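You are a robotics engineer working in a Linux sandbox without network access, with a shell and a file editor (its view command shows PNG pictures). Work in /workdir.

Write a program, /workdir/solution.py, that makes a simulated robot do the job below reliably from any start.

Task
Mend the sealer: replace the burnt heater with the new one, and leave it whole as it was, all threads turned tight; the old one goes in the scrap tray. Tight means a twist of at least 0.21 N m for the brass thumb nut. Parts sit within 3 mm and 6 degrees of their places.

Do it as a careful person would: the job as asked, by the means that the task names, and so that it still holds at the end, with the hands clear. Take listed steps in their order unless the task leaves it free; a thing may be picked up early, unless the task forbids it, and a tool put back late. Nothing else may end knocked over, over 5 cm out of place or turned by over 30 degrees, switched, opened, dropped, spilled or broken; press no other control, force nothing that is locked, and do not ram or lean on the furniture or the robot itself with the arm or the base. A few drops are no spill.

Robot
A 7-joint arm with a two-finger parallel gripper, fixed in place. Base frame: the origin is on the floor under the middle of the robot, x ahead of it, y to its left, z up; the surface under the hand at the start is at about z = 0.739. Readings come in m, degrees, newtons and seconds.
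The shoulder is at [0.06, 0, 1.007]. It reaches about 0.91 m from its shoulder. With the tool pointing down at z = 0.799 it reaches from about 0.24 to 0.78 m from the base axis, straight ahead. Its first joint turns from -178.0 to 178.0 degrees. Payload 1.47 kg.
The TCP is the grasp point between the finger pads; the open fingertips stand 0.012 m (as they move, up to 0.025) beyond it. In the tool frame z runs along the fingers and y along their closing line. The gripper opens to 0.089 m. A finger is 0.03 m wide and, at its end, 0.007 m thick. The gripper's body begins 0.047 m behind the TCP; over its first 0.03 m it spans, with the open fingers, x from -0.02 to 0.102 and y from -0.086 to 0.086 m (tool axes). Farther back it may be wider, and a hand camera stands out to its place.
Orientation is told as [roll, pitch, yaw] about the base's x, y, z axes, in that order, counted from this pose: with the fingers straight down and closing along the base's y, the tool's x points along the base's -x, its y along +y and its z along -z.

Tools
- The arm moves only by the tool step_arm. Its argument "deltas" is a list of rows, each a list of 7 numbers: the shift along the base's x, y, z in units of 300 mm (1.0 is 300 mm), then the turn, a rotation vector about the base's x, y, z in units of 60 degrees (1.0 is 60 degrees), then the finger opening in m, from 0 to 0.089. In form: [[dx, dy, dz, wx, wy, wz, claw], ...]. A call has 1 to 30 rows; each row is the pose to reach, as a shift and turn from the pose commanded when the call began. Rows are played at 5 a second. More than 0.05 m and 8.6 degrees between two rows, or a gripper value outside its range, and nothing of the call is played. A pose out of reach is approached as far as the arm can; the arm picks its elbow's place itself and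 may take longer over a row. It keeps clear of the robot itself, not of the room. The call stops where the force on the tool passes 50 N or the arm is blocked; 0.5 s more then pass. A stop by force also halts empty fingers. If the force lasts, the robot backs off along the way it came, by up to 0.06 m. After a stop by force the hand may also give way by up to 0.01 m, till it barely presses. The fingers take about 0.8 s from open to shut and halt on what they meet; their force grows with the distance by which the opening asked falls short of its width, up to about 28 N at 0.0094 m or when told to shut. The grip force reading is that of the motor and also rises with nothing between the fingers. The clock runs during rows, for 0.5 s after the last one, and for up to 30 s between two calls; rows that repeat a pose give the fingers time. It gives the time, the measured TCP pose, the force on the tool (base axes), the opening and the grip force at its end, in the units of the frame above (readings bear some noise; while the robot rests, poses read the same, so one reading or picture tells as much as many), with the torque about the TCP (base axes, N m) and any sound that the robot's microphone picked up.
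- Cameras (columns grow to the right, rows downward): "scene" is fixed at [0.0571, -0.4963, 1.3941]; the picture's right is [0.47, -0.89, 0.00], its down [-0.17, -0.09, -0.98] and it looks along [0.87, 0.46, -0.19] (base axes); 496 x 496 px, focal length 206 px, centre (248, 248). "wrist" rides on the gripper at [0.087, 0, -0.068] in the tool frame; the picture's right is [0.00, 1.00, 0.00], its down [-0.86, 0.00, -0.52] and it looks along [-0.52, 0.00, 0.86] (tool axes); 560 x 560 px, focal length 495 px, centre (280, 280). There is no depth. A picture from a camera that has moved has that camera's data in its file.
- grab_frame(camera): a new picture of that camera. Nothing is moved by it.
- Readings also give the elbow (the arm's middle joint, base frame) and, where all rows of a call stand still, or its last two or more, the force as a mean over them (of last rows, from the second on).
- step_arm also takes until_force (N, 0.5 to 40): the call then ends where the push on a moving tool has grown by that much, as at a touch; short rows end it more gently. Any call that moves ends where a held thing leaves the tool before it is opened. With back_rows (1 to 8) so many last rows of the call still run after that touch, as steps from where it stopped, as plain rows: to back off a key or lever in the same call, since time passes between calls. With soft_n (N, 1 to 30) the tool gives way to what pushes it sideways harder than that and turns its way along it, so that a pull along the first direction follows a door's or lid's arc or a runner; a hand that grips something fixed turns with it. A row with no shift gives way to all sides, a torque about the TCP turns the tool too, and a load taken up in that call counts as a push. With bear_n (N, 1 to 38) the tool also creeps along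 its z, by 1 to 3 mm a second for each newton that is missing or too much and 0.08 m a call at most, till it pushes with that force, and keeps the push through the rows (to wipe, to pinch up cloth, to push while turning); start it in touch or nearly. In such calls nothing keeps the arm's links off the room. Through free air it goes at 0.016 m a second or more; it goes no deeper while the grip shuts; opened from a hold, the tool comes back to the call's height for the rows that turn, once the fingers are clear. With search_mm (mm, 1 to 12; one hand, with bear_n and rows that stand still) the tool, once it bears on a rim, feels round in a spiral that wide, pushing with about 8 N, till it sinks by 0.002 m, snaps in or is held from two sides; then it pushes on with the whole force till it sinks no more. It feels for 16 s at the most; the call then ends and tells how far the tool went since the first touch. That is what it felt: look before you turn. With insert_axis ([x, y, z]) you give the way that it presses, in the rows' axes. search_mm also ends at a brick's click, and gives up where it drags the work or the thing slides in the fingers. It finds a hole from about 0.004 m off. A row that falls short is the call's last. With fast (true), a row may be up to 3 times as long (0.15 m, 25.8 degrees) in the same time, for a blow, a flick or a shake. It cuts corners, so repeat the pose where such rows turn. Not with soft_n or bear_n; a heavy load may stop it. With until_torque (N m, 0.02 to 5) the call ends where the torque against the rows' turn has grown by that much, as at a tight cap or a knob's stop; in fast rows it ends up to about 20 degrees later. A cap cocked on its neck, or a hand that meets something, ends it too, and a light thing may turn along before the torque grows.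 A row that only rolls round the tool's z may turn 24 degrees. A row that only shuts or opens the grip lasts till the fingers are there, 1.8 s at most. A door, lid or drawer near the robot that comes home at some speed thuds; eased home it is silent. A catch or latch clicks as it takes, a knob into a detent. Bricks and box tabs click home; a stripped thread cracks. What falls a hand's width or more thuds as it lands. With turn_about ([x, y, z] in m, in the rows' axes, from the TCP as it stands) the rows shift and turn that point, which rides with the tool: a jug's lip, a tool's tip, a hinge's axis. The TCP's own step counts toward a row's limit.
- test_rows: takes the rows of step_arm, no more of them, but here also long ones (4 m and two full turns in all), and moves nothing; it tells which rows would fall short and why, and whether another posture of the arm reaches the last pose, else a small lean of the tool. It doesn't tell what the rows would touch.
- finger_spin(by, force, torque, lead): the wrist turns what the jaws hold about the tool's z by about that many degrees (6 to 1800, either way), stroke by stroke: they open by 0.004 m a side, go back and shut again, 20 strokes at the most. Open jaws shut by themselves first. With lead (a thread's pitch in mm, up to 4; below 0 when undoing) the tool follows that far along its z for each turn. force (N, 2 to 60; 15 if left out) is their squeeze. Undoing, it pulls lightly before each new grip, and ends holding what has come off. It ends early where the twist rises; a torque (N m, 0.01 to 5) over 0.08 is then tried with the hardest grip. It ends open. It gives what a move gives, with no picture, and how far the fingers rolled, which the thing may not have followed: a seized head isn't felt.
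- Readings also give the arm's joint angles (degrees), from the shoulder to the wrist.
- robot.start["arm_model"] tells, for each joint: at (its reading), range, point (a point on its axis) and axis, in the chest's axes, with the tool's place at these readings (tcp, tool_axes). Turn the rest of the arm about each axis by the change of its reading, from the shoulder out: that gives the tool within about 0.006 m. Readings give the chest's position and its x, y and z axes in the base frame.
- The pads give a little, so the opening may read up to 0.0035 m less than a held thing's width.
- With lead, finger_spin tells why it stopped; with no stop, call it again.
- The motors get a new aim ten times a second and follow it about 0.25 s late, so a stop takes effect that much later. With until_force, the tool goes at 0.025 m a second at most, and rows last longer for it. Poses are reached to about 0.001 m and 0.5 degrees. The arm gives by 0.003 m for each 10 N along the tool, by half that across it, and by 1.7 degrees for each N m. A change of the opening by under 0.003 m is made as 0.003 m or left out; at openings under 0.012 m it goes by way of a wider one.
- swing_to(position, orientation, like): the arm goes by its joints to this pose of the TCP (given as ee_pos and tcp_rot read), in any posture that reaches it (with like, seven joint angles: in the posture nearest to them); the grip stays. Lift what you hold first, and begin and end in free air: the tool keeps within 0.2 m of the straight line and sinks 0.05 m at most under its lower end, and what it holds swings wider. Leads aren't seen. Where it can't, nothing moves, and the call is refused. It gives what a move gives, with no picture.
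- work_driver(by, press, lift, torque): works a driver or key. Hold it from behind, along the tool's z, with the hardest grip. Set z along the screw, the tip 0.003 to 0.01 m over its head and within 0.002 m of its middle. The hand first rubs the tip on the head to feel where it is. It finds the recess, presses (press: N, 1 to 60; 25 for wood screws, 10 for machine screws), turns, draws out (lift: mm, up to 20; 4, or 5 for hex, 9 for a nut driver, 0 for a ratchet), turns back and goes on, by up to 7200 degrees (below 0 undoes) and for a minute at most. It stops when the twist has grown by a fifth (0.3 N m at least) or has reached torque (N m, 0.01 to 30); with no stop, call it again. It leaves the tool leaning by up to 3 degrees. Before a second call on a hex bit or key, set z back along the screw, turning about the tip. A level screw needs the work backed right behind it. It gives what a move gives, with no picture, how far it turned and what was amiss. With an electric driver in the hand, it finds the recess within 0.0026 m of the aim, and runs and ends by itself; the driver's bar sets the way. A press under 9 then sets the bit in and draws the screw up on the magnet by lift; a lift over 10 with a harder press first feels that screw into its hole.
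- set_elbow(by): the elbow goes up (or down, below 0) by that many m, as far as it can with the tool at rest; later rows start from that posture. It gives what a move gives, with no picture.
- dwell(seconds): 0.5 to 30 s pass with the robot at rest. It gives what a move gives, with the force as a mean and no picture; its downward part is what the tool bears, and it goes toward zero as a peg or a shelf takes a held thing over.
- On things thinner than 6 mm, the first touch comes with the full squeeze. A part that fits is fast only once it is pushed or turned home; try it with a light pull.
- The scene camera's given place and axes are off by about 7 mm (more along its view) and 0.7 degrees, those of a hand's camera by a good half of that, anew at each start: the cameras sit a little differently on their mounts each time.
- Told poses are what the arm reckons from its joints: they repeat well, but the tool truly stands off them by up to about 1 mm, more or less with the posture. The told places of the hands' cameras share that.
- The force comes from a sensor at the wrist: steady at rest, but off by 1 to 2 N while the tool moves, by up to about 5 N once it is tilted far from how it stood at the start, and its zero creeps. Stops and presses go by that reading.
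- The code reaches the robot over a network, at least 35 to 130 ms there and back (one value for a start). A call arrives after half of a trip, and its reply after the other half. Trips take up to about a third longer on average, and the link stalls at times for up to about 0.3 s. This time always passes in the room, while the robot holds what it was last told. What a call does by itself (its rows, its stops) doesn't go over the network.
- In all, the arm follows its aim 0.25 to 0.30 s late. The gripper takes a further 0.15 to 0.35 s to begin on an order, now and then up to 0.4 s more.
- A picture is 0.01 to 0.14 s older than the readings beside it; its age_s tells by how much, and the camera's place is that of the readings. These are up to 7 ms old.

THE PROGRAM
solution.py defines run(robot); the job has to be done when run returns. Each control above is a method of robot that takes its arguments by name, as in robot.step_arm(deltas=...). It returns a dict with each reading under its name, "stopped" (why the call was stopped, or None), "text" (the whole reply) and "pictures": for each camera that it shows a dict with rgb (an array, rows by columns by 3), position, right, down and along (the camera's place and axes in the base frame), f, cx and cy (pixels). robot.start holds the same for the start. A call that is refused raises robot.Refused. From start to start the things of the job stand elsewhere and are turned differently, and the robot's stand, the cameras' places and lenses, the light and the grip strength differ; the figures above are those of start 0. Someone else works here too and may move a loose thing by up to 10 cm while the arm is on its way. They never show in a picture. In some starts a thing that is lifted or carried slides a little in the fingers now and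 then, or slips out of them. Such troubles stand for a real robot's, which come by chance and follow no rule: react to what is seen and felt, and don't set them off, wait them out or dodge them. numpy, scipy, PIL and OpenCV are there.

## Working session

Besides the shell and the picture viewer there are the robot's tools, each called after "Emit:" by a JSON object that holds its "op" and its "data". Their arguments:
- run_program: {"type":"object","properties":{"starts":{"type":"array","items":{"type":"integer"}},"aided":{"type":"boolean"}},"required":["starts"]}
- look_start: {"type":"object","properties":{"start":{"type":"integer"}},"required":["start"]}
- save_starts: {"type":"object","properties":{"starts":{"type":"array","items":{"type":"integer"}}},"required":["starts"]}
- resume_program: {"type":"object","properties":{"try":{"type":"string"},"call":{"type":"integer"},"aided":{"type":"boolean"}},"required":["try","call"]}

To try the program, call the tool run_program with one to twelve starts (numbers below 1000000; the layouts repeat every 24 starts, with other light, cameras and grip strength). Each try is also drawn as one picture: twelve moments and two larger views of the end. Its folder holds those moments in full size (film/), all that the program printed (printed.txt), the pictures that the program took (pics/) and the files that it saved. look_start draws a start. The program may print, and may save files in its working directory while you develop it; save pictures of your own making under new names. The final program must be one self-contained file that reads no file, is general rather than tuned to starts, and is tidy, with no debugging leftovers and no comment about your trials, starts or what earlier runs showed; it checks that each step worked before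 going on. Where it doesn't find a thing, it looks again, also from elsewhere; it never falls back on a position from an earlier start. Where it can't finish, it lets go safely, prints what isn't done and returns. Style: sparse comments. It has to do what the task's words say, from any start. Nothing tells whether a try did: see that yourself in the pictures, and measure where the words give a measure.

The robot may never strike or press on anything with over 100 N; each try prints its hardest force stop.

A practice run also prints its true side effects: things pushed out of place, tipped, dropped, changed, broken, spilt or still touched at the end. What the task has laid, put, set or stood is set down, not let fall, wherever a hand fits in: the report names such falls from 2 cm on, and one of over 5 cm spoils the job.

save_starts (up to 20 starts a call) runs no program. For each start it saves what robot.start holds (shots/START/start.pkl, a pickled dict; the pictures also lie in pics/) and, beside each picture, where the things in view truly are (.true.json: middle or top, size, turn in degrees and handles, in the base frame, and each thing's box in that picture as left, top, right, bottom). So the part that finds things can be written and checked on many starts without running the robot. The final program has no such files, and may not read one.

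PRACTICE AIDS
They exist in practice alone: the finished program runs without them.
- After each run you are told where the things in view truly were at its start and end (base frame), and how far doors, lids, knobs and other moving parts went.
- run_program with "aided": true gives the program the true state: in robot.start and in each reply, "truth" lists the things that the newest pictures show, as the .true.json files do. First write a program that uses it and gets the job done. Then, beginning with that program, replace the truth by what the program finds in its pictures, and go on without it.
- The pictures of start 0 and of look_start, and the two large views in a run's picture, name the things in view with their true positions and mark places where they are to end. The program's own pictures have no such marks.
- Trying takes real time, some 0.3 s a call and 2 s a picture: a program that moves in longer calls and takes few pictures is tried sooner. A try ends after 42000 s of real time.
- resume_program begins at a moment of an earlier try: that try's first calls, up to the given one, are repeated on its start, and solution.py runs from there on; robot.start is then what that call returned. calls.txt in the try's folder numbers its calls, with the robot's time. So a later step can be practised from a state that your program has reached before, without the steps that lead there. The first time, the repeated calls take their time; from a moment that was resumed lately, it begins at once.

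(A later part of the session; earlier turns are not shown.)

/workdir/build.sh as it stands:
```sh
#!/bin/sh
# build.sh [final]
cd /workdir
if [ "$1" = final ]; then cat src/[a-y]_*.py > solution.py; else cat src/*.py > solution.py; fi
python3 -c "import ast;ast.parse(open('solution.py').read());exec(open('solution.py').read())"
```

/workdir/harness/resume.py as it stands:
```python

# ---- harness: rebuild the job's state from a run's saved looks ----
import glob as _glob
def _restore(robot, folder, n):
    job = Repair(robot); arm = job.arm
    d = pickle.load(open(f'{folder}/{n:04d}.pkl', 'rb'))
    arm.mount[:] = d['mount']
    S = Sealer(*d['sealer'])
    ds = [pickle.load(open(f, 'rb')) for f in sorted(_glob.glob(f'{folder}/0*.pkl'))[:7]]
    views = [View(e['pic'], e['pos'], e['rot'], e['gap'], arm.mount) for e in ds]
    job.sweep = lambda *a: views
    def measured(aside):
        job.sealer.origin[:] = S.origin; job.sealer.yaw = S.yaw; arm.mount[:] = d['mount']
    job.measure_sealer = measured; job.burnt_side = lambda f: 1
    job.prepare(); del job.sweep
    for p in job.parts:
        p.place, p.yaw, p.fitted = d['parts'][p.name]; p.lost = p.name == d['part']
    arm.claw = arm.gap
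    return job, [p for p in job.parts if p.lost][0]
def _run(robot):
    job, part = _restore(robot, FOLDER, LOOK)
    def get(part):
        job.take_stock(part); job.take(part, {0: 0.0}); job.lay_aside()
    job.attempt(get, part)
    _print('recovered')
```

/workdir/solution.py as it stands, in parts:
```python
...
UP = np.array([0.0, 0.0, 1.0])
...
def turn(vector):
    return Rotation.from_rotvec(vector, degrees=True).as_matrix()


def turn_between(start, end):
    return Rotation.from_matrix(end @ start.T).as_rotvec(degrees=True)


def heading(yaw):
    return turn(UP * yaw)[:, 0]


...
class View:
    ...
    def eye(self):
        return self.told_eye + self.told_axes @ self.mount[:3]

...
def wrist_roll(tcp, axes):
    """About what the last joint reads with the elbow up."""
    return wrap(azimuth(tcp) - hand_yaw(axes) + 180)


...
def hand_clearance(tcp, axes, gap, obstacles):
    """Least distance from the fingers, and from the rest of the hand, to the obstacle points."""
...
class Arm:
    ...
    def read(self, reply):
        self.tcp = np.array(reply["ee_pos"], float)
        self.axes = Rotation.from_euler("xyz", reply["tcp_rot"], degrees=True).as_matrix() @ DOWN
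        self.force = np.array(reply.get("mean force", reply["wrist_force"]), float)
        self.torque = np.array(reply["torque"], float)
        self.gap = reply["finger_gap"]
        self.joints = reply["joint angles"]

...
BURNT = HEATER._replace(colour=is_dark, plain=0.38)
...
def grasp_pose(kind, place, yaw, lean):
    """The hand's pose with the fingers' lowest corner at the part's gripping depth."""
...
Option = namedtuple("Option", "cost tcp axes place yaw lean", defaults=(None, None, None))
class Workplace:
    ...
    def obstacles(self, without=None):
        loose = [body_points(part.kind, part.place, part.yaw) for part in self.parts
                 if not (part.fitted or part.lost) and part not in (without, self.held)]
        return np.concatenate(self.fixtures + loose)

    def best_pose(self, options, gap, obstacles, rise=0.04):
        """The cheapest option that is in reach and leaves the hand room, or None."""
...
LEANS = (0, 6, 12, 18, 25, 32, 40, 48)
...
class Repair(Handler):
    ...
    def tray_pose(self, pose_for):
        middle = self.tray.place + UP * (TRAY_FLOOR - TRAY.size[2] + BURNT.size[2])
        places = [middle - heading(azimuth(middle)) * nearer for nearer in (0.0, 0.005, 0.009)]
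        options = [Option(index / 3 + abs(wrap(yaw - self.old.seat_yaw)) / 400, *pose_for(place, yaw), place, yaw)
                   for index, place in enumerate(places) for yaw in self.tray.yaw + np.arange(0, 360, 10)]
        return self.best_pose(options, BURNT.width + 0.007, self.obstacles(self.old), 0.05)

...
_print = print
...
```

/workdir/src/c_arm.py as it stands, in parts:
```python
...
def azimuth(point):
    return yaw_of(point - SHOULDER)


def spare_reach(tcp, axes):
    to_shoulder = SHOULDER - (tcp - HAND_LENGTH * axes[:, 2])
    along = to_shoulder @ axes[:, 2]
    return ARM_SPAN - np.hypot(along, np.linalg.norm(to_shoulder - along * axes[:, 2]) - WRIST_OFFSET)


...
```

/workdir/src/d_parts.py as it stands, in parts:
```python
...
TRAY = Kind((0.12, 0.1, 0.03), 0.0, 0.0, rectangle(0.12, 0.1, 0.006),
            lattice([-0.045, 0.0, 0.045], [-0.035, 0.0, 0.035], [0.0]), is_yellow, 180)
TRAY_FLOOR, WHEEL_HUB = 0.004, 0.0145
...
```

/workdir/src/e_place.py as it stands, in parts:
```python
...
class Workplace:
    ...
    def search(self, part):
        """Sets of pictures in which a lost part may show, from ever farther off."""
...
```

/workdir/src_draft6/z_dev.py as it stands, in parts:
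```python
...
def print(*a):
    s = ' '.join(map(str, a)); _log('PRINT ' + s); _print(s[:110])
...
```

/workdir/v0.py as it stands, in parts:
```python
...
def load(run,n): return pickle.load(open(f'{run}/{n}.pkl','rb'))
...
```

```bash
cd /workdir && sed -n 396,436p runs/052_start180/log.txt | cut -c1-220
```

```text
264 t541 scrap.take.pick_up.go_over p-234.3,-180.5,88.7 r-0.3,32.0,40.3 F-0.4,0.6,0.1 T0.08,-0.01,-0.06 g88.8 q-66,38,-27,101,-21,26,71  
265 LOOK scrap.take.pick_up.sight burnt heater
   FIND 0.63 [0.3 0.1 0.2] y0.0
266 t542 scrap.take.pick_up.reach_down.travel p-234.1,-180.6,53.8 r-0.2,32.0,40.3 F-0.0,0.8,0.4 T0.09,0.01,-0.07 g70.8 q-66,42,-28,101,-20,22,73  
267 t544 scrap.take.pick_up.reach_down p-234.7,-181.0,28.8 r-0.2,32.0,40.3 F-0.6,0.2,0.3 T0.06,-0.09,-0.01 g70.8 q-68,45,-27,101,-22,20,75  
268 t546 scrap.take.pick_up.close_on.jaws p-234.5,-180.5,29.8 r-0.1,32.2,40.4 F-0.2,0.1,2.6 T0.07,-0.11,-0.03 g54.9 q-67,45,-27,101,-22,20,75  
269 LOOK scrap.take.pick_up.sight burnt heater
   FIND 0.52 [0.5 0.4 0.3] y0.0
270 t547 scrap.take.pick_up.travel p-234.7,-180.3,58.5 r0.1,32.2,40.5 F-0.1,1.0,-1.2 T0.11,0.01,-0.09 g54.9 q-67,41,-27,101,-22,23,74  
271 t554 scrap.go_over p358.7,174.0,153.0 r0.0,32.2,130.4 F0.3,-0.9,-1.8 T-0.13,-0.08,-0.02 g54.9 q-43,65,8,40,-17,44,17  
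272 LOOK scrap.sight scrap tray
   FIND 0.45 [-0.   0.3 -0. ] y40.3
273 t556 scrap.go_over p358.7,174.0,72.8 r0.0,32.2,130.4 F-0.0,-0.6,-1.7 T-0.03,-0.07,0.01 g54.9 q-43,71,7,43,-18,35,19  
274 LOOK scrap.check_hold.has_slid burnt heater
   FIND 0.33 [-1.5  0.7 -1. ] y0.0
275 t559 scrap.set_down.go_over p358.6,174.2,73.3 r0.0,32.3,130.4 F0.2,-0.5,-1.7 T-0.07,-0.04,-0.02 g54.9 q-44,71,9,43,-21,36,20  
276 LOOK scrap.set_down.has_slid burnt heater
   FIND 0.35 [-0.6 -1.2 -0.4] y0.0
277 t561 scrap.set_down p358.7,174.4,43.7 r-0.1,32.3,130.4 F-0.3,-0.6,0.2 T-0.05,-0.17,0.03 g54.9 q-43,75,8,41,-21,34,20  stopped in row 8: the force on the tool changed by as much as 
278 t562 back_off p358.7,174.4,43.7 r-0.1,32.3,130.4 F-0.1,-0.5,0.2 T-0.06,-0.15,0.03 g54.9 q-43,75,8,41,-21,34,20  
279 t564 back_off p358.3,174.2,80.2 r0.0,32.3,130.4 F0.2,-0.4,-1.4 T-0.06,-0.03,-0.01 g54.9 q-44,70,9,43,-20,36,20  
PRINT Trying again: something is in the way of the burnt heater
280 t570 scrap.take_stock.lay_aside.set_down.go_over p-233.8,-180.2,69.5 r-0.2,32.1,40.1 F-0.3,0.7,-1.7 T0.08,-0.01,-0.06 g54.9 q-66,40,-28,101,-21,24,72  
281 LOOK scrap.take_stock.lay_aside.set_down.has_slid burnt heater
   FIND 0.26 [1.4 3.5 0.9] y0.0
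282 t572 scrap.take_stock.lay_aside.set_down p-234.4,-179.8,45.2 r-0.2,32.1,40.1 F-0.3,0.2,-0.6 T0.04,-0.05,-0.03 g54.9 q-66,43,-28,101,-20,22,74  
283 t573 scrap.take_stock.lay_aside.set_down p-234.1,-180.1,45.1 r-0.2,32.1,40.1 F-0.6,0.3,0.5 T0.05,-0.07,-0.03 g54.9 q-66,43,-28,101,-20,21,74  stopped in row 4: the force on the tool changed by as much as 
284 t574 scrap.take_stock.lay_aside.set_down.let_go.jaws p-234.1,-180.1,45.1 r-0.2,32.1,40.1 F-0.5,0.1,0.2 T0.05,-0.07,-0.01 g71.1 q-66,43,-28,101,-20,21,74  
285 t575 scrap.take_stock.lay_aside.set_down.travel p-233.7,-179.8,79.6 r-0.3,32.1,40.1 F-0.6,0.8,0.2 T0.12,-0.05,-0.07 g71.1 q-66,39,-28,102,-20,25,72  
286 t581 scrap.locate.search.look_at.go_over p351.2,137.0,214.9 r0.0,35.1,139.0 F-0.2,-0.8,-0.2 T-0.08,-0.12,0.01 g88.8 q-49,46,13,67,-15,33,8  
287 LOOK scrap.locate.search.look_at scrap tray
   FIND 0.92 [ 3.9 -3.6  2.7] y40.3
288 t588 scrap.take.pick_up.go_over p-234.2,-179.9,87.9 r0.2,32.0,40.5 F-0.4,0.6,0.1 T0.08,-0.02,-0.05 g88.8 q-66,38,-28,101,-20,26,70  
289 LOOK scrap.take.pick_up.sight burnt heater
   FIND 0.66 [-2.3 -0.3 -1.4] y0.0
290 t590 scrap.take.pick_up.reach_down.travel p-231.3,-179.5,54.0 r0.2,32.0,40.5 F-0.2,0.6,0.3 T0.08,-0.01,-0.04 g70.8 q-65,42,-28,101,-20,22,72  
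291 t592 scrap.take.pick_up.reach_down p-231.4,-179.5,28.9 r0.2,32.0,40.4 F-0.1,0.6,0.1 T0.05,0.00,-0.04 g70.8 q-65,45,-29,101,-19,20,74  
292 t593 scrap.take.pick_up.close_on.jaws p-231.5,-179.6,28.9 r0.2,32.0,40.5 F-0.4,0.7,0.2 T0.04,-0.04,-0.05 g54.9 q-65,45,-29,101,-19,20,74  
293 LOOK scrap.take.pick_up.sight burnt heater
   FIND 0.53 [ 0.2 -0.2  0.2] y0.0
294 t595 scrap.take.pick_up.travel p-230.5,-179.6,58.0 r0.2,32.0,40.5 F-0.2,0.4,-1.8 T0.05,-0.02,-0.04 g54.9 q-65,42,-29,102,-19,23,72  
```

```bash
cd /workdir && cp -r src src_draft7 && ./build.sh && cat > t17.py <<'EOF'
import sys
FOLDER,LOOK=sys.argv[1],int(sys.argv[2])
exec(open('solution.py').read()); exec(open('harness/resume.py').read())
class R:
    Refused=ValueError
    start=dict(ee_pos=[.5,0,1.1],tcp_rot=[0,0,0],wrist_force=[0,0,0],torque=[0,0,0],finger_gap=.088,**{'joint angles':[0]*7})
job,part=_restore(R(),FOLDER,LOOK); S=job.sealer; M = np.array([heading(S.yaw + 90), heading(S.yaw), UP])
part.lost=False
self=job
poses = {lean: self.tray_pose(lambda place, yaw: grasp_pose(BURNT, place, yaw, lean)) for lean in LEANS}
_print({l:(p and round(p.cost,2)) for l,p in poses.items()})
_print('tray r',np.hypot(*job.tray.place[:2]),'old',M@(job.old.place-S.origin),np.hypot(*job.old.place[:2]))
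for lean in LEANS:
    opts=[Option(0,*grasp_pose(BURNT,job.old.place,yaw,lean),yaw=yaw) for yaw in range(0,360,15)]
    b=job.best_pose(opts,BURNT.width+.016,job.obstacles(job.old),.06)
    _print(lean,b and (round(b.cost,2),b.yaw,wrist_roll(b.tcp,b.axes),hand_clearance(b.tcp,b.axes,.071,job.obstacles(job.old))))
EOF
python3 t17.py /workdir/runs/052_start185 236
```

```text
{0: None, 6: None, 12: None, 18: None, 25: None, 32: None, 40: None, 48: None}
tray r 0.8939411820283664 old [ 0.24  -0.2    0.022] 0.49000223844967816
0 (0.0, 105, 129.41329957302423, (np.float64(0.036054614689812546), np.float64(0.033974547272866244)))
6 (0.0, 105, 129.5109118066855, (np.float64(0.036033394796135924), np.float64(0.03527690017087367)))
12 (0.0, 105, 129.609917727116, (np.float64(0.03606892312604565), np.float64(0.03588212282104905)))
18 (0.0, 105, 129.71191787584632, (np.float64(0.03614498324458589), np.float64(0.03599297414312136)))
25 (0.0, 105, 129.83667626756346, (np.float64(0.03646154816048619), np.float64(0.03550560555981884)))
32 (0.0, 105, 129.96960403473827, (np.float64(0.036879924375224686), np.float64(0.031162544336739085)))
40 (0.0, 180, 55.18688925240076, (np.float64(0.03369794800080075), np.float64(0.030884471815322598)))
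48 (0.0, 180, 55.38365007806567, (np.float64(0.03399589029211096), np.float64(0.03316797844424461)))
```

```bash
cd /workdir && ls runs/052_start185 | grep -v pkl; grep -i -n "tray" runs/052_start185/*.txt | grep -v "^runs/052_start185/log" | head; grep -n -A1 "LOOK.*tray" runs/052_start185/log.txt | head -8; cat >> t17.py <<'EOF'
_print('tray', job.tray.place, job.tray.yaw, M@(job.tray.place-S.origin), 'sealer', S.origin, S.yaw)
middle = self.tray.place + UP * (TRAY_FLOOR - TRAY.size[2] + BURNT.size[2])
obs=job.obstacles(job.old)
for lean in (32,40,48,54,60,66,72):
  for nearer in (0,0.009,0.015):
    place=middle - heading(azimuth(middle)) * nearer
    best=max(((spare_reach(*grasp_pose(BURNT,place,y,lean)),y) for y in self.tray.yaw + np.arange(0, 360, 10)))
    tcp,axes=grasp_pose(BURNT,place,best[1],lean)
    _print(lean,nearer,np.round(best,4),round(spare_reach(tcp+UP*.05,axes),4),round(wrist_roll(tcp,axes)),np.round(hand_clearance(tcp,axes,.062,obs),4))
EOF
python3 t17.py /workdir/runs/052_start185 236 | tail -23
```

```text
calls.txt
film
film.png
log.txt
pics
printed.txt
solution.py
runs/052_start185/printed.txt:9:Not done: put the burnt heater in the scrap tray.
351:223 LOOK scrap.locate.search.look_at scrap tray
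352-   FIND 0.93 [2.8 1.3 1.9] y132.0 | 0.32 [-4.4 35.1 -3.2] y132.0
--
433:290 LOOK scrap.locate.search.look_at scrap tray
434-   FIND 0.93 [ 2.9 -0.1  2. ] y132.0 | 0.16 [ 24.2 195.8  17.6] y17.5
--
519:359 LOOK scrap.locate.search.look_at scrap tray
520-   FIND 0.93 [2.3 1.  1.6] y132.0 | 0.31 [-4.9 34.8 -3.6] y131.9
48 (0.0, 180, 55.38365007806567, (np.float64(0.03399589029211096), np.float64(0.03316797844424461)))
tray [0.53319266 0.71752103 0.76204093] -48.02317778021737 [0.35961001 0.18959956 0.03      ] sealer [0.63259675 0.3233305  0.73204093] 41.953185684726684
32 0 [-1.400000e-02  2.319768e+02] -0.0104 5 [0.0088 0.0047]
32 0.009 [-5.100000e-03  2.319768e+02] -0.0014 5 [0.0057 0.0047]
32 0.015 [9.000000e-04 2.319768e+02] 0.0046 5 [0.0011 0.0047]
40 0 [5.200000e-03 2.319768e+02] 0.0112 5 [0.0083 0.0012]
40 0.009 [1.410000e-02 2.319768e+02] 0.0201 5 [0.003  0.0012]
40 0.015 [2.000000e-02 2.319768e+02] 0.0261 5 [-0.0013  0.0019]
48 0 [1.820000e-02 2.319768e+02] 0.0269 5 [ 0.0071 -0.0014]
48 0.009 [2.700000e-02 2.319768e+02] 0.0358 5 [-0.0003 -0.0019]
48 0.015 [3.290000e-02 2.319768e+02] 0.0417 5 [-0.0038 -0.0017]
54 0 [2.360000e-02 2.319768e+02] 0.0344 5 [ 0.0061 -0.0043]
54 0.009 [3.230000e-02 2.319768e+02] 0.0432 5 [-0.0009 -0.0039]
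54 0.015 [3.810000e-02 2.319768e+02] 0.0491 5 [-0.0052 -0.0038]
60 0 [2.510000e-02 2.419768e+02] 0.0379 -5 [ 0.002  -0.0066]
60 0.009 [3.370000e-02 2.419768e+02] 0.0467 -5 [-0.0047 -0.0067]
60 0.015 [3.940000e-02 2.419768e+02] 0.0526 -5 [-0.0054 -0.0069]
66 0 [2.620000e-02 2.519768e+02] 0.0388 -16 [-0.0017 -0.0094]
66 0.009 [3.490000e-02 2.519768e+02] 0.0476 -16 [-0.0046 -0.0093]
66 0.015 [4.060000e-02 2.519768e+02] 0.0534 -16 [-0.0053 -0.0097]
72 0 [2.730000e-02 2.519768e+02] 0.0401 -16 [-0.0023 -0.0113]
72 0.009 [3.590000e-02 2.519768e+02] 0.0489 -16 [-0.0046 -0.0091]
72 0.015 [4.160000e-02 2.519768e+02] 0.0547 -16 [-0.0053 -0.0093]
```

```bash
cd /workdir && cat > t18.py <<'EOF'
import glob,pickle,numpy as np,re
rows=[]
for f in sorted(glob.glob('runs/0[2-5]*_start*')):
    ps=sorted(glob.glob(f+'/0*.pkl'))
    if len(ps)<30: continue
    tr=[]
    for p in (ps[16],ps[-1]):
        d=pickle.load(open(p,'rb'))
        t=d['parts'].get('scrap tray')
        if t and t[0] is not None: tr.append(t[0])
    if not tr: continue
    s=int(re.search(r'start(\d+)',f).group(1))
    rows.append((s%24,s,round(float(np.hypot(*tr[-1][:2])),3),round(float(tr[-1][2]-.03),3),round(float(np.linalg.norm(tr[0]-tr[-1])),3)))
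for r in sorted(set(rows)):
    if r[2]>0.84 or r[4]>0.02: print(r)
EOF
python3 t18.py
```

```text
(0, 0, 0.849, 0.738, 0.0)
(0, 96, 0.847, 0.73, 0.003)
(0, 120, 0.848, 0.74, 0.004)
(0, 144, 0.848, 0.734, 0.0)
(0, 168, 0.847, 0.732, 0.004)
(1, 1, 0.842, 0.75, 0.0)
(1, 97, 0.873, 0.739, 0.006)
(1, 121, 0.873, 0.741, 0.001)
(1, 121, 0.873, 0.741, 0.004)
(1, 169, 0.873, 0.736, 0.005)
(2, 2, 0.864, 0.739, 0.0)
(2, 98, 0.863, 0.737, 0.0)
(2, 122, 0.863, 0.738, 0.0)
(2, 146, 0.864, 0.739, 0.004)
(2, 170, 0.863, 0.743, 0.001)
(3, 99, 0.882, 0.748, 0.002)
(3, 123, 0.881, 0.742, 0.006)
(3, 171, 0.882, 0.749, 0.003)
(6, 102, 0.85, 0.733, 0.001)
(6, 126, 0.849, 0.745, 0.002)
(6, 174, 0.85, 0.732, 0.0)
(7, 7, 0.869, 0.734, 0.0)
(7, 7, 0.869, 0.735, 0.0)
(7, 103, 0.864, 0.749, 0.0)
(7, 103, 0.865, 0.749, 0.001)
(7, 127, 0.866, 0.737, 0.003)
(7, 175, 0.867, 0.748, 0.001)
(8, 8, 0.842, 0.737, 0.001)
(8, 8, 0.845, 0.737, 0.0)
(8, 104, 0.842, 0.734, 0.004)
(8, 104, 0.845, 0.734, 0.0)
(8, 128, 0.842, 0.734, 0.003)
(8, 128, 0.842, 0.734, 0.007)
(8, 176, 0.842, 0.73, 0.002)
(9, 9, 0.874, 0.746, 0.004)
(9, 9, 0.878, 0.746, 0.0)
(9, 105, 0.873, 0.744, 0.002)
(9, 105, 0.873, 0.744, 0.003)
(9, 129, 0.872, 0.746, 0.007)
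(9, 153, 0.874, 0.736, 0.003)
(9, 153, 0.875, 0.736, 0.0)
(9, 177, 0.873, 0.749, 0.001)
(10, 106, 0.844, 0.742, 0.005)
(10, 130, 0.845, 0.744, 0.005)
(10, 178, 0.846, 0.732, 0.004)
(12, 108, 0.894, 0.732, 0.002)
(12, 132, 0.846, 0.744, 0.005)
(12, 156, 0.895, 0.743, 0.002)
(12, 180, 0.894, 0.743, 0.004)
(16, 112, 0.88, 0.745, 0.0)
(16, 136, 0.88, 0.744, 0.002)
(16, 160, 0.88, 0.739, 0.004)
(16, 184, 0.881, 0.737, 0.003)
(17, 185, 0.894, 0.732, 0.001)
(19, 115, 0.849, 0.737, 0.004)
(19, 139, 0.848, 0.738, 0.004)
(20, 116, 0.855, 0.747, 0.002)
(20, 140, 0.855, 0.73, 0.002)
(20, 164, 0.854, 0.739, 0.001)
(20, 188, 0.855, 0.731, 0.002)
(21, 117, 0.852, 0.735, 0.003)
(21, 141, 0.853, 0.741, 0.0)
(21, 165, 0.852, 0.732, 0.001)
(21, 189, 0.852, 0.735, 0.001)
(22, 22, 0.87, 0.731, 0.0)
(22, 22, 0.871, 0.73, 0.007)
(22, 118, 0.873, 0.744, 0.001)
(22, 142, 0.872, 0.73, 0.0)
(22, 142, 0.872, 0.73, 0.003)
(22, 166, 0.872, 0.74, 0.002)
(22, 190, 0.873, 0.737, 0.003)
(23, 119, 0.866, 0.742, 0.002)
(23, 143, 0.866, 0.736, 0.0)
(23, 143, 0.866, 0.736, 0.004)
(23, 167, 0.864, 0.739, 0.007)
```

```bash
cd /workdir && sed -n 575,628p runs/052_start188/log.txt | cut -c1-200
```

```text
398 t744 screw_on.screw_down.regrip.close_on.jaws p99.5,-0.0,152.5 r0.1,0.0,-38.1 F-0.1,-1.6,-0.2 T-0.01,0.00,-0.01 g29.6 q12,35,26,86,-16,63,-100  
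399 t747 screw_on.screw_down.stroke p100.1,-0.2,151.9 r0.0,0.0,175.4 F-0.3,0.2,-0.2 T0.00,-0.01,0.02 g29.6 q32,32,1,86,-0,61,37  
400 t748 screw_on.screw_down.stroke p100.1,0.1,151.6 r0.0,0.0,102.0 F-0.3,0.9,0.0 T0.05,0.00,0.01 g29.6 q41,33,-12,86,7,62,106  
401 t750 screw_on.screw_down.regrip.let_go.jaws p100.0,-0.0,151.6 r0.0,0.0,102.0 F-0.2,-0.1,-1.0 T0.03,-0.01,-0.01 g38.9 q41,33,-12,86,7,62,106  
402 t752 screw_on.screw_down.regrip.stroke p100.2,0.1,151.0 r0.2,-0.1,-111.2 F0.1,-0.4,-1.0 T0.04,-0.04,-0.01 g38.9 q21,33,14,86,-9,62,-31  
403 t754 screw_on.screw_down.regrip.stroke p99.9,0.1,150.7 r0.0,0.0,-37.9 F-0.7,0.6,-0.7 T0.04,0.11,0.00 g38.9 q13,35,25,86,-16,63,-100  
404 t755 screw_on.screw_down.regrip.close_on.jaws p100.3,-0.0,150.9 r0.1,-0.1,-37.9 F-0.2,-1.2,-0.2 T0.00,0.03,0.00 g29.6 q13,35,25,86,-16,62,-100  
405 t762 screw_on.screw_down.stroke p99.5,0.6,150.4 r0.1,-0.1,-179.9 F-0.4,-0.0,-0.7 T0.04,0.02,0.00 g29.6 q31,33,1,86,-1,61,32  
406 t766 screw_on.screw_down.stroke p99.4,-0.0,150.1 r0.0,0.0,101.9 F-2.7,-1.8,-0.9 T0.09,-0.05,0.01 g29.6 q42,33,-12,86,8,61,106  
407 t767 screw_on.screw_down.regrip.let_go.jaws p100.6,-0.2,150.2 r0.0,0.0,101.8 F-0.1,-0.2,-0.7 T0.04,-0.01,-0.01 g38.9 q42,33,-12,86,8,61,106  
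408 t769 screw_on.screw_down.regrip.stroke p100.9,0.1,150.7 r0.2,0.0,-111.2 F0.1,-0.3,-0.7 T0.01,-0.03,-0.01 g38.9 q22,33,14,86,-9,61,-32  
409 t771 screw_on.screw_down.regrip.stroke p100.5,0.2,150.2 r0.1,-0.1,-37.8 F0.2,-0.1,-0.9 T0.00,-0.02,-0.01 g38.9 q12,35,27,86,-17,63,-100  
410 t772 screw_on.screw_down.regrip.close_on.jaws p100.0,0.1,150.6 r0.1,-0.1,-37.9 F-0.2,-1.1,-0.6 T0.02,-0.01,0.01 g28.7 q12,35,27,86,-17,63,-100  
411 t779 screw_on.screw_down.stroke p99.9,0.2,150.1 r0.1,-0.1,-179.7 F-0.2,-0.3,-0.6 T0.07,0.00,0.00 g28.7 q30,33,2,86,-1,61,33  
412 t782 screw_on.screw_down.stroke p99.7,-0.0,149.8 r0.1,-0.1,101.9 F-0.0,-0.1,-0.8 T0.03,0.00,-0.01 g28.7 q42,33,-13,86,8,62,105  
413 t784 screw_on.screw_down.regrip.let_go.jaws p99.7,-0.0,149.8 r0.1,-0.1,101.9 F-0.1,-0.1,-0.7 T0.03,0.00,-0.01 g38.0 q42,33,-13,86,8,62,105  
414 t786 screw_on.screw_down.regrip.stroke p100.3,-0.2,148.9 r-0.1,-0.2,-111.1 F-0.4,-0.0,-0.9 T0.04,0.03,0.00 g38.0 q22,33,13,86,-8,62,-32  
415 t788 screw_on.screw_down.regrip.stroke p99.8,-0.1,150.0 r0.2,-0.1,-37.9 F-0.5,-0.3,-1.0 T0.09,0.01,-0.01 g38.0 q12,35,26,86,-17,62,-100  
416 t789 screw_on.screw_down.regrip.close_on.jaws p100.0,-0.0,150.0 r0.2,-0.1,-38.0 F-0.2,0.1,-0.9 T0.04,-0.01,-0.01 g29.6 q12,35,26,86,-17,62,-100  
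417 t796 screw_on.screw_down.stroke p100.0,-0.2,149.2 r0.2,-0.1,-179.7 F-0.4,-0.3,-0.8 T0.03,-0.02,-0.01 g29.6 q31,33,2,86,-1,61,32  
418 t800 screw_on.screw_down.stroke p100.0,-0.1,149.0 r0.2,-0.1,101.8 F0.3,-0.3,-0.6 T0.03,-0.04,0.01 g29.6 q41,33,-12,86,8,61,106  
419 t801 screw_on.screw_down.regrip.let_go.jaws p99.9,-0.1,149.0 r0.2,-0.1,101.8 F-0.0,-0.1,-0.8 T0.03,-0.01,-0.01 g38.9 q41,33,-12,86,8,61,106  
420 t803 screw_on.screw_down.regrip.stroke p100.9,0.4,148.8 r0.1,0.2,-110.9 F0.2,0.3,-1.1 T-0.02,0.02,0.00 g38.9 q23,33,12,87,-8,61,-32  
421 t805 screw_on.screw_down.regrip.stroke p100.3,0.0,148.9 r0.2,0.0,-37.9 F0.0,0.0,-0.8 T0.00,0.00,-0.02 g38.9 q13,35,25,86,-16,62,-100  
422 t806 screw_on.screw_down.regrip.close_on.jaws p100.0,0.1,148.8 r0.2,0.0,-38.0 F-0.3,0.3,-0.9 T0.05,0.01,-0.01 g29.6 q13,35,25,86,-16,62,-100  
423 t812 screw_on.screw_down.stroke p99.9,0.3,148.4 r0.2,0.0,-147.6 F-0.3,0.1,-0.8 T0.03,0.05,-0.01 g29.6 q27,33,6,86,-4,61,2  
424 t813 screw_on.let_go.jaws p99.9,0.3,148.4 r0.2,0.0,-147.6 F-0.3,0.0,-0.7 T0.04,0.04,-0.01 g43.5 q27,33,6,86,-4,61,2  
425 t814 screw_on.check_seated.rise.travel p100.1,0.1,177.2 r0.2,0.0,-147.6 F-0.4,-0.1,-1.0 T0.07,0.03,-0.01 g43.5 q27,31,6,84,-4,65,2  
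426 t816 screw_on.check_seated.jaws p100.1,0.1,177.2 r0.2,0.0,-147.6 F-0.4,-0.0,-1.1 T0.05,0.03,-0.01 g88.7 q27,31,6,84,-4,65,2  
427 LOOK screw_on.check_seated left thumb nut
   FIND 0.72 [-0.1  0.1  0. ] y0.0
428 t822 screw_on.take.pick_up.go_over p35.0,-116.3,86.4 r0.0,0.0,65.5 F-0.1,-0.1,-0.8 T0.03,0.00,-0.02 g88.7 q36,21,-14,117,7,43,132  
429 LOOK screw_on.take.pick_up.sight right thumb nut
   FIND 0.63 [2.8 1.8 0. ] y0.0
   FIND 0.57 [-2.9  0.1  0. ] y0.0
430 t827 screw_on.take.pick_up.go_over p27.9,-122.9,186.3 r0.0,40.7,-152.1 F-0.5,0.3,-0.6 T0.06,0.03,-0.01 g88.7 q96,-6,-72,149,12,-8,-19  
431 t831 screw_on.take.pick_up.go_over p25.3,-125.7,86.2 r0.2,60.1,-84.6 F-0.5,0.3,-1.0 T0.10,0.11,-0.03 g88.7 q114,-78,-107,121,-21,39,-86  
432 t833 screw_on.take.pick_up.go_over.raise_elbow p24.3,-125.3,87.1 r0.3,60.1,-84.6 F-0.2,0.4,-0.9 T0.06,0.10,-0.04 g88.7 q154,-33,-151,118,57,57,-138  
433 LOOK screw_on.take.pick_up.sight right thumb nut
   FIND 0.68 [ 0.1 -0.6  0.2] y0.0
434 t834 screw_on.take.pick_up.reach_down.travel p25.0,-126.3,51.7 r-0.1,60.0,-84.8 F-0.4,0.2,-1.1 T0.12,0.10,-0.05 g46.1 q149,-41,-145,117,52,51,-138  
435 t836 screw_on.take.pick_up.reach_down p25.6,-126.2,26.1 r-0.1,60.0,-84.8 F-0.4,0.3,-0.8 T0.07,0.11,-0.02 g46.1 q147,-46,-142,116,48,47,-139  
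436 t838 screw_on.take.pick_up.close_on.jaws p25.5,-126.2,26.2 r-0.1,60.0,-84.8 F-0.5,0.3,-0.7 T0.06,0.10,-0.02 g29.3 q147,-46,-142,116,48,47,-139  
437 LOOK screw_on.take.pick_up.sight right thumb nut
   FIND 0.58 [-0.  -0.3 -0. ] y0.0
438 t840 screw_on.take.pick_up.travel p25.4,-126.8,56.5 r-0.2,60.0,-84.8 F-0.4,0.2,-1.7 T0.12,0.10,-0.03 g29.3 q145,-41,-141,118,49,49,-136  
439 t842 screw_on.take.turn_over.put_tilted.go_over.stand_clear p25.7,-126.5,356.5 r-0.2,60.0,-84.9 F-0.7,0.3,-1.8 T0.14,0.13,0.00 g29.3 q130,-7,-129,108,55,81,-111  
440 t845 screw_on.take.turn_over.put_tilted.go_over.stand_clear p38.1,-163.6,356.0 r0.3,0.2,-158.6 F-0.5,0.3,-1.3 T0.05,0.07,-0.01 g29.3 q104,30,-103,98,29,90,-23  
442 t846 back_off p38.1,-163.6,355.8 r0.2,0.2,-158.5 F-0.4,0.3,-1.4 T0.03,0.06,-0.01 g29.3 q104,30,-103,98,29,90,-23  
443 t847 back_off p38.1,-163.6,355.9 r0.2,0.2,-158.5 F-0.5,0.4,-1.3 T0.03,0.07,-0.01 g29.3 q104,30,-103,98,29,90,-23  
444 t848 back_off.raise_elbow p38.4,-163.4,355.8 r0.2,0.2,-158.5 F-0.3,0.2,-1.4 T0.03,0.05,-0.01 g29.3 q112,16,-101,99,15,84,-12  
PRINT Trying again: it found no way there; nothing moved
445 t849 screw_on.take_stock.lay_aside.set_down.go_over.stand_clear p38.1,-163.5,355.9 r0.3,0.2,-158.5 F-0.3,0.2,-1.4 T0.02,0.05,-0.01 g29.3 q112,16,-101,99,15,84,-12  
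446 t850 screw_on.take_stock.lay_aside.set_down.go_over.stand_clear p38.1,-163.5,355.9 r0.2,0.2,-158.5 F-0.3,0.4,-1.3 T0.01,0.06,-0.01 g29.3 q112,16,-101,99,15,84,-12  
```

```bash
cd /workdir && cat > t19.py <<'EOF'
import pickle,numpy as np
exec(open('solution.py').read())
st=pickle.load(open('shots/0/start.pkl','rb')); m=st['arm_model']
_print(m if not isinstance(m,dict) else {k:(v if k!='joints' else [ (j['at'],j['range']) for j in v]) for k,v in m.items()})
J=m['joints']
def fk(q):
    R=np.eye(3); t=np.zeros(3)
    for j,a in zip(J,q):
        r=turn(np.array(j['axis'])*(a-j['at'])); p=np.array(j['point'])
        t=t+R@(p-r@p); R=R@r
    return R@np.array(m['tcp'])+t+[0,0,1.007], R@np.array(m['tool_axes']).T
def ik(tcp,axes,like):
    f=least_squares(lambda q: np.r_[(fk(q)[0]-tcp)*1000,turn_between(fk(q)[1],axes)*10,(q-like)*0.01],np.array(like,float))
    return f.x
if __name__=='__main__':
  for q0 in ([104,30,-103,98,29,90,-23],[112,16,-101,99,15,84,-12]):
    q0=np.array(q0,float); tcp,axes=fk(q0); _print(tcp,np.round(axes,2))
    q1=ik(tcp,axes,[azimuth(tcp), 10.0, 0.0, 75.0, 0.0, 75.0, wrist_roll(tcp, axes)]); _print(np.round(q1))
    for t in np.linspace(0,1,7):
        p,a=fk(q0+(q1-q0)*t); _print(np.round(p-tcp,3),np.round(np.linalg.norm(turn_between(a,axes))))
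EOF
python3 t19.py; grep -h "stand_clear.swing" runs/0*/log.txt | cut -c1-190 | tail -20
```

```text
{'at': [33.07, -6.16, -4.18, 94.46, -0.48, 91.65, -151.08], 'range': [[-175.0, 175.0], [-116.0, 118.0], [-175.0, 175.0], [-3.0, 181.0], [-175.0, 175.0], [-95.0, 178.0], [-175.0, 175.0]], 'point': [[0.06, 0.0, 0.0], [0.06, 0.0, 0.0], [0.0337, -0.0172, 0.2913], [0.0794, 0.008, 0.2969], [0.3774, 0.1719, 0.3844], [0.3774, 0.1719, 0.3844], [0.444, 0.2086, 0.2875]], 'axis': [[0.0, 0.0, 1.0], [-0.5457, 0.838, 0.0], [-0.0899, -0.0586, 0.9942], [-0.4835, 0.8753, 0.0078], [0.875, 0.4832, 0.0293], [-0.4833, 0.8754, -0.0006], [0.0007, -0.0003, -1.0]], 'slides': [False, False, False, False, False, False, False], 'tcp': [0.4441, 0.2086, 0.1377], 'tool_axes': [[-1.0, 0.0003, -0.0007], [0.0003, 1.0, -0.0003], [0.0007, -0.0003, -1.0]]}
502 t840 fit.take_stock.find_again.locate.search.look_at.go_over.stand_clear.swing p30.8,-175.3,349.4 r0.1,0.3,101.5 F-0.2,-0.2,0.5 T0.00,-0.06,0.00 g89.0 q98,2,-176,100,0,82,0  
508 t854 fit.take_stock.find_again.locate.search.sweep.go_over.stand_clear.swing p72.4,-157.4,350.2 r0.1,0.3,107.4 F0.1,-0.6,0.3 T-0.06,-0.06,0.00 g89.0 q104,2,-176,99,0,82,-0  
598 t971 fit.take_stock.find_again.locate.search.look_at.go_over.stand_clear.swing p31.7,-175.0,349.4 r0.1,0.3,101.6 F-0.2,-0.5,0.7 T-0.03,-0.08,0.01 g89.0 q98,2,-176,100,0,82,0  
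604 t985 fit.take_stock.find_again.locate.search.sweep.go_over.stand_clear.swing p72.8,-156.8,349.6 r0.0,0.2,107.2 F-0.3,-0.4,0.3 T-0.02,-0.08,0.01 g89.0 q104,2,-176,99,0,82,-0  
694 t1097 fit.take_stock.find_again.locate.search.look_at.go_over.stand_clear.swing p30.7,-174.7,349.6 r-0.2,0.1,101.5 F-0.1,-0.3,0.8 T-0.02,-0.06,-0.01 g89.0 q98,2,-176,99,0,82,0  
700 t1111 fit.take_stock.find_again.locate.search.sweep.go_over.stand_clear.swing p71.3,-157.9,350.0 r0.0,0.2,106.9 F-0.1,-0.4,0.6 T-0.02,-0.06,0.00 g89.0 q-69,-2,-4,99,-0,82,0  
789 t1226 fit.take_stock.find_again.locate.search.look_at.go_over.stand_clear.swing p30.4,-175.1,350.1 r-0.2,0.1,101.8 F-0.2,0.5,0.9 T0.09,-0.02,-0.01 g89.0 q98,2,-176,99,0,82,-0  
795 t1240 fit.take_stock.find_again.locate.search.sweep.go_over.stand_clear.swing p72.4,-157.3,350.1 r0.0,-0.3,107.1 F-0.1,0.1,0.6 T0.02,-0.03,-0.01 g89.0 q-55,-1,-17,99,-0,83,0  
884 t1353 fit.take_stock.find_again.locate.search.look_at.go_over.stand_clear.swing p30.3,-174.5,350.1 r-0.2,0.0,101.7 F-0.3,0.1,0.5 T0.05,-0.04,-0.01 g89.0 q98,2,-176,99,0,83,-0  
890 t1366 fit.take_stock.find_again.locate.search.sweep.go_over.stand_clear.swing p72.8,-156.8,350.2 r0.1,-0.1,107.4 F-0.2,-0.1,0.6 T0.02,-0.05,0.00 g89.0 q-62,-2,-10,99,-0,83,0  
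310 t551 remove.take_stock.find_again.locate.search.look_at.go_over.stand_clear.swing p7.3,-205.8,341.4 r0.0,-0.1,116.3 F-0.6,0.2,-0.6 T0.08,0.00,0.01 g88.8 q-60,-2,-4,99,-0,83,0  
400 t666 remove.take_stock.find_again.locate.search.look_at.go_over.stand_clear.swing p7.6,-205.1,340.6 r0.0,0.0,116.6 F0.3,0.2,-0.2 T-0.01,0.07,0.01 g88.8 q-62,-2,-2,99,-0,83,0  
552 t882 remove.take_stock.find_again.locate.search.look_at.go_over.stand_clear.swing p88.8,-171.1,340.5 r-0.2,0.0,127.1 F0.1,0.4,-0.3 T0.00,0.08,0.01 g88.8 q-46,-2,-7,99,0,82,0  
458 t766 fit.take_stock.find_again.locate.search.sweep.go_over.stand_clear.swing p330.4,-179.2,345.0 r0.1,-0.2,-167.2 F-0.6,0.4,0.5 T0.07,0.08,-0.02 g88.7 q-6,-2,19,99,0,83,-0  
547 t881 fit.take_stock.find_again.locate.search.sweep.go_over.stand_clear.swing p329.7,-179.0,344.7 r0.0,0.1,-167.5 F-0.4,0.4,0.0 T0.03,0.08,-0.02 g88.7 q1,-2,11,99,0,82,0  
636 t997 fit.take_stock.find_again.locate.search.sweep.go_over.stand_clear.swing p329.8,-179.5,344.8 r0.1,-0.2,-167.0 F-0.3,0.6,0.8 T0.03,0.14,0.00 g88.7 q2,-2,11,99,0,83,-0  
725 t1108 fit.take_stock.find_again.locate.search.sweep.go_over.stand_clear.swing p330.5,-179.6,344.2 r-0.1,-0.2,-167.0 F-0.2,0.2,1.0 T0.02,0.07,-0.01 g88.7 q-5,-2,17,99,0,83,-0  
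814 t1228 fit.take_stock.find_again.locate.search.sweep.go_over.stand_clear.swing p330.9,-180.1,344.4 r-0.2,0.2,-167.0 F-0.2,0.6,0.6 T0.04,0.13,0.00 g88.7 q-11,-2,23,99,1,82,-1  
852 t1292 fit.take_stock.find_again.locate.search.sweep.go_over.stand_clear.swing p330.7,-179.4,344.1 r0.1,0.2,-166.8 F-0.4,0.5,0.3 T0.05,0.10,0.01 g88.7 q10,-2,3,99,0,82,-0  
386 t729 get.take.pick_up.go_over.stand_clear.swing p350.7,-137.5,348.5 r0.1,-0.2,-139.9 F0.3,-0.4,-0.2 T-0.02,-0.07,0.01 g88.8 q39,-2,1,99,-0,83,-0  Traceback (most recent call last):
  File "/workdir/t19.py", line 5, in <module>
    J=m['joints']
      ~^^^^^^^^^^
KeyError: 'joints'
```

```bash
cd /workdir && python3 - <<'EOF'
s=open('t19.py').read()
s=s.replace("_print(m if not isinstance(m,dict) else {k:(v if k!='joints' else [ (j['at'],j['range']) for j in v]) for k,v in m.items()})\n","")
s=s.replace("J=m['joints']","J=[dict(at=a,point=p,axis=x) for a,p,x in zip(m['at'],m['point'],m['axis'])]")
open('t19.py','w').write(s)
EOF
python3 t19.py; grep -h -B1 "stand_clear.swing" runs/0[2-5]*/log.txt | grep -o "q[-0-9,]* " | paste - - | sort | uniq | head -30
```

```text
[0.49423716 0.17280814 1.08364059] [[ 0.93  0.37 -0.01]
 [ 0.37 -0.93 -0.  ]
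 [-0.01 -0.   -1.  ]]
[ 22.  -2.  -0. 100.   0.  83.  -0.]
[0. 0. 0.] 0.0
[ 0.007 -0.013 -0.053] 8.0
[ 0.008 -0.018 -0.082] 12.0
[ 0.006 -0.017 -0.088] 14.0
[ 0.005 -0.012 -0.072] 12.0
[ 0.004 -0.006 -0.041] 7.0
[0. 0. 0.] 0.0
[0.4988464  0.16933675 1.08555484] [[ 0.93  0.36  0.01]
 [ 0.36 -0.93 -0.01]
 [ 0.    0.01 -1.  ]]
[21. -2.  0. 99. -1. 82.  1.]
[0. 0. 0.] 0.0
[ 0.005 -0.003 -0.032] 4.0
[ 0.006 -0.005 -0.049] 7.0
[ 0.006 -0.005 -0.052] 7.0
[ 0.005 -0.004 -0.043] 6.0
[ 0.003 -0.002 -0.024] 4.0
[0. 0. 0.] 0.0
q-130,2,147,98,-1,83,1 	q-160,1,176,99,-0,83,0 
q-130,2,147,99,-1,82,1 	q11,-2,5,99,0,83,0 
q-131,2,148,99,-1,82,1 	q-160,2,176,99,-0,83,0 
q-55,9,101,99,-9,84,7 	q39,-2,1,99,-0,83,-0 
q-67,33,104,97,-32,92,25 	q2,-2,11,99,0,83,-0 
q-67,34,105,97,-33,92,26 	q-5,-2,17,99,0,83,-0 
q-67,36,106,98,-34,93,27 	q-11,-2,23,99,1,82,-1 
q-68,35,105,98,-33,92,26 	q1,-2,11,99,0,82,0 
q-68,35,105,98,-34,92,26 	q-6,-2,19,99,0,83,-0 
q-96,4,121,99,-4,82,3 	q18,-2,5,99,-0,83,0 
q-97,5,113,99,-4,82,3 	q10,-2,3,99,0,82,-0 
q-99,3,123,99,-2,83,2 	q15,-1,7,99,0,83,-0 
q32,4,-114,99,4,83,-3 	q-75,-2,-3,99,0,82,0 
q42,4,-121,100,4,82,-3 	q-68,-2,-8,99,-0,83,0 
q51,3,-128,99,2,82,-2 	q-68,-2,-7,99,-0,83,0 
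q55,3,-131,99,2,83,-2 	q-70,-2,-4,99,-0,83,0 
q55,3,-132,100,2,82,-1 	q-69,-2,-6,99,-0,82,0 
q57,2,-132,98,2,83,-2 	q104,2,-176,99,0,82,-0 
q57,3,-131,99,2,83,-2 	q-69,-2,-4,99,-0,82,0 
q57,3,-131,99,2,83,-2 	q104,2,-176,100,0,82,-0 
q57,3,-131,99,2,83,-2 	q104,2,-176,99,0,82,-0 
q57,3,-132,99,2,83,-1 	q-55,-1,-17,99,-0,83,0 
q58,3,-132,99,2,82,-2 	q-62,-2,-10,99,-0,83,0 
q59,2,-132,99,2,82,-2 	q-67,-2,-4,99,0,82,0 
q59,2,-132,99,2,82,-2 	q105,1,-176,99,0,83,-0 
q60,3,-132,99,2,82,-2 	q-57,-2,-14,99,-0,82,0 
q64,2,-144,100,2,82,-2 	q98,2,-176,100,0,82,0 
q64,2,-146,99,1,82,-1 	q96,1,-176,99,0,83,-0 
q65,2,-143,99,2,82,-2 	q100,2,-176,99,0,83,-0 
q65,2,-145,99,1,83,-1 	q98,2,-176,100,0,82,0 
```

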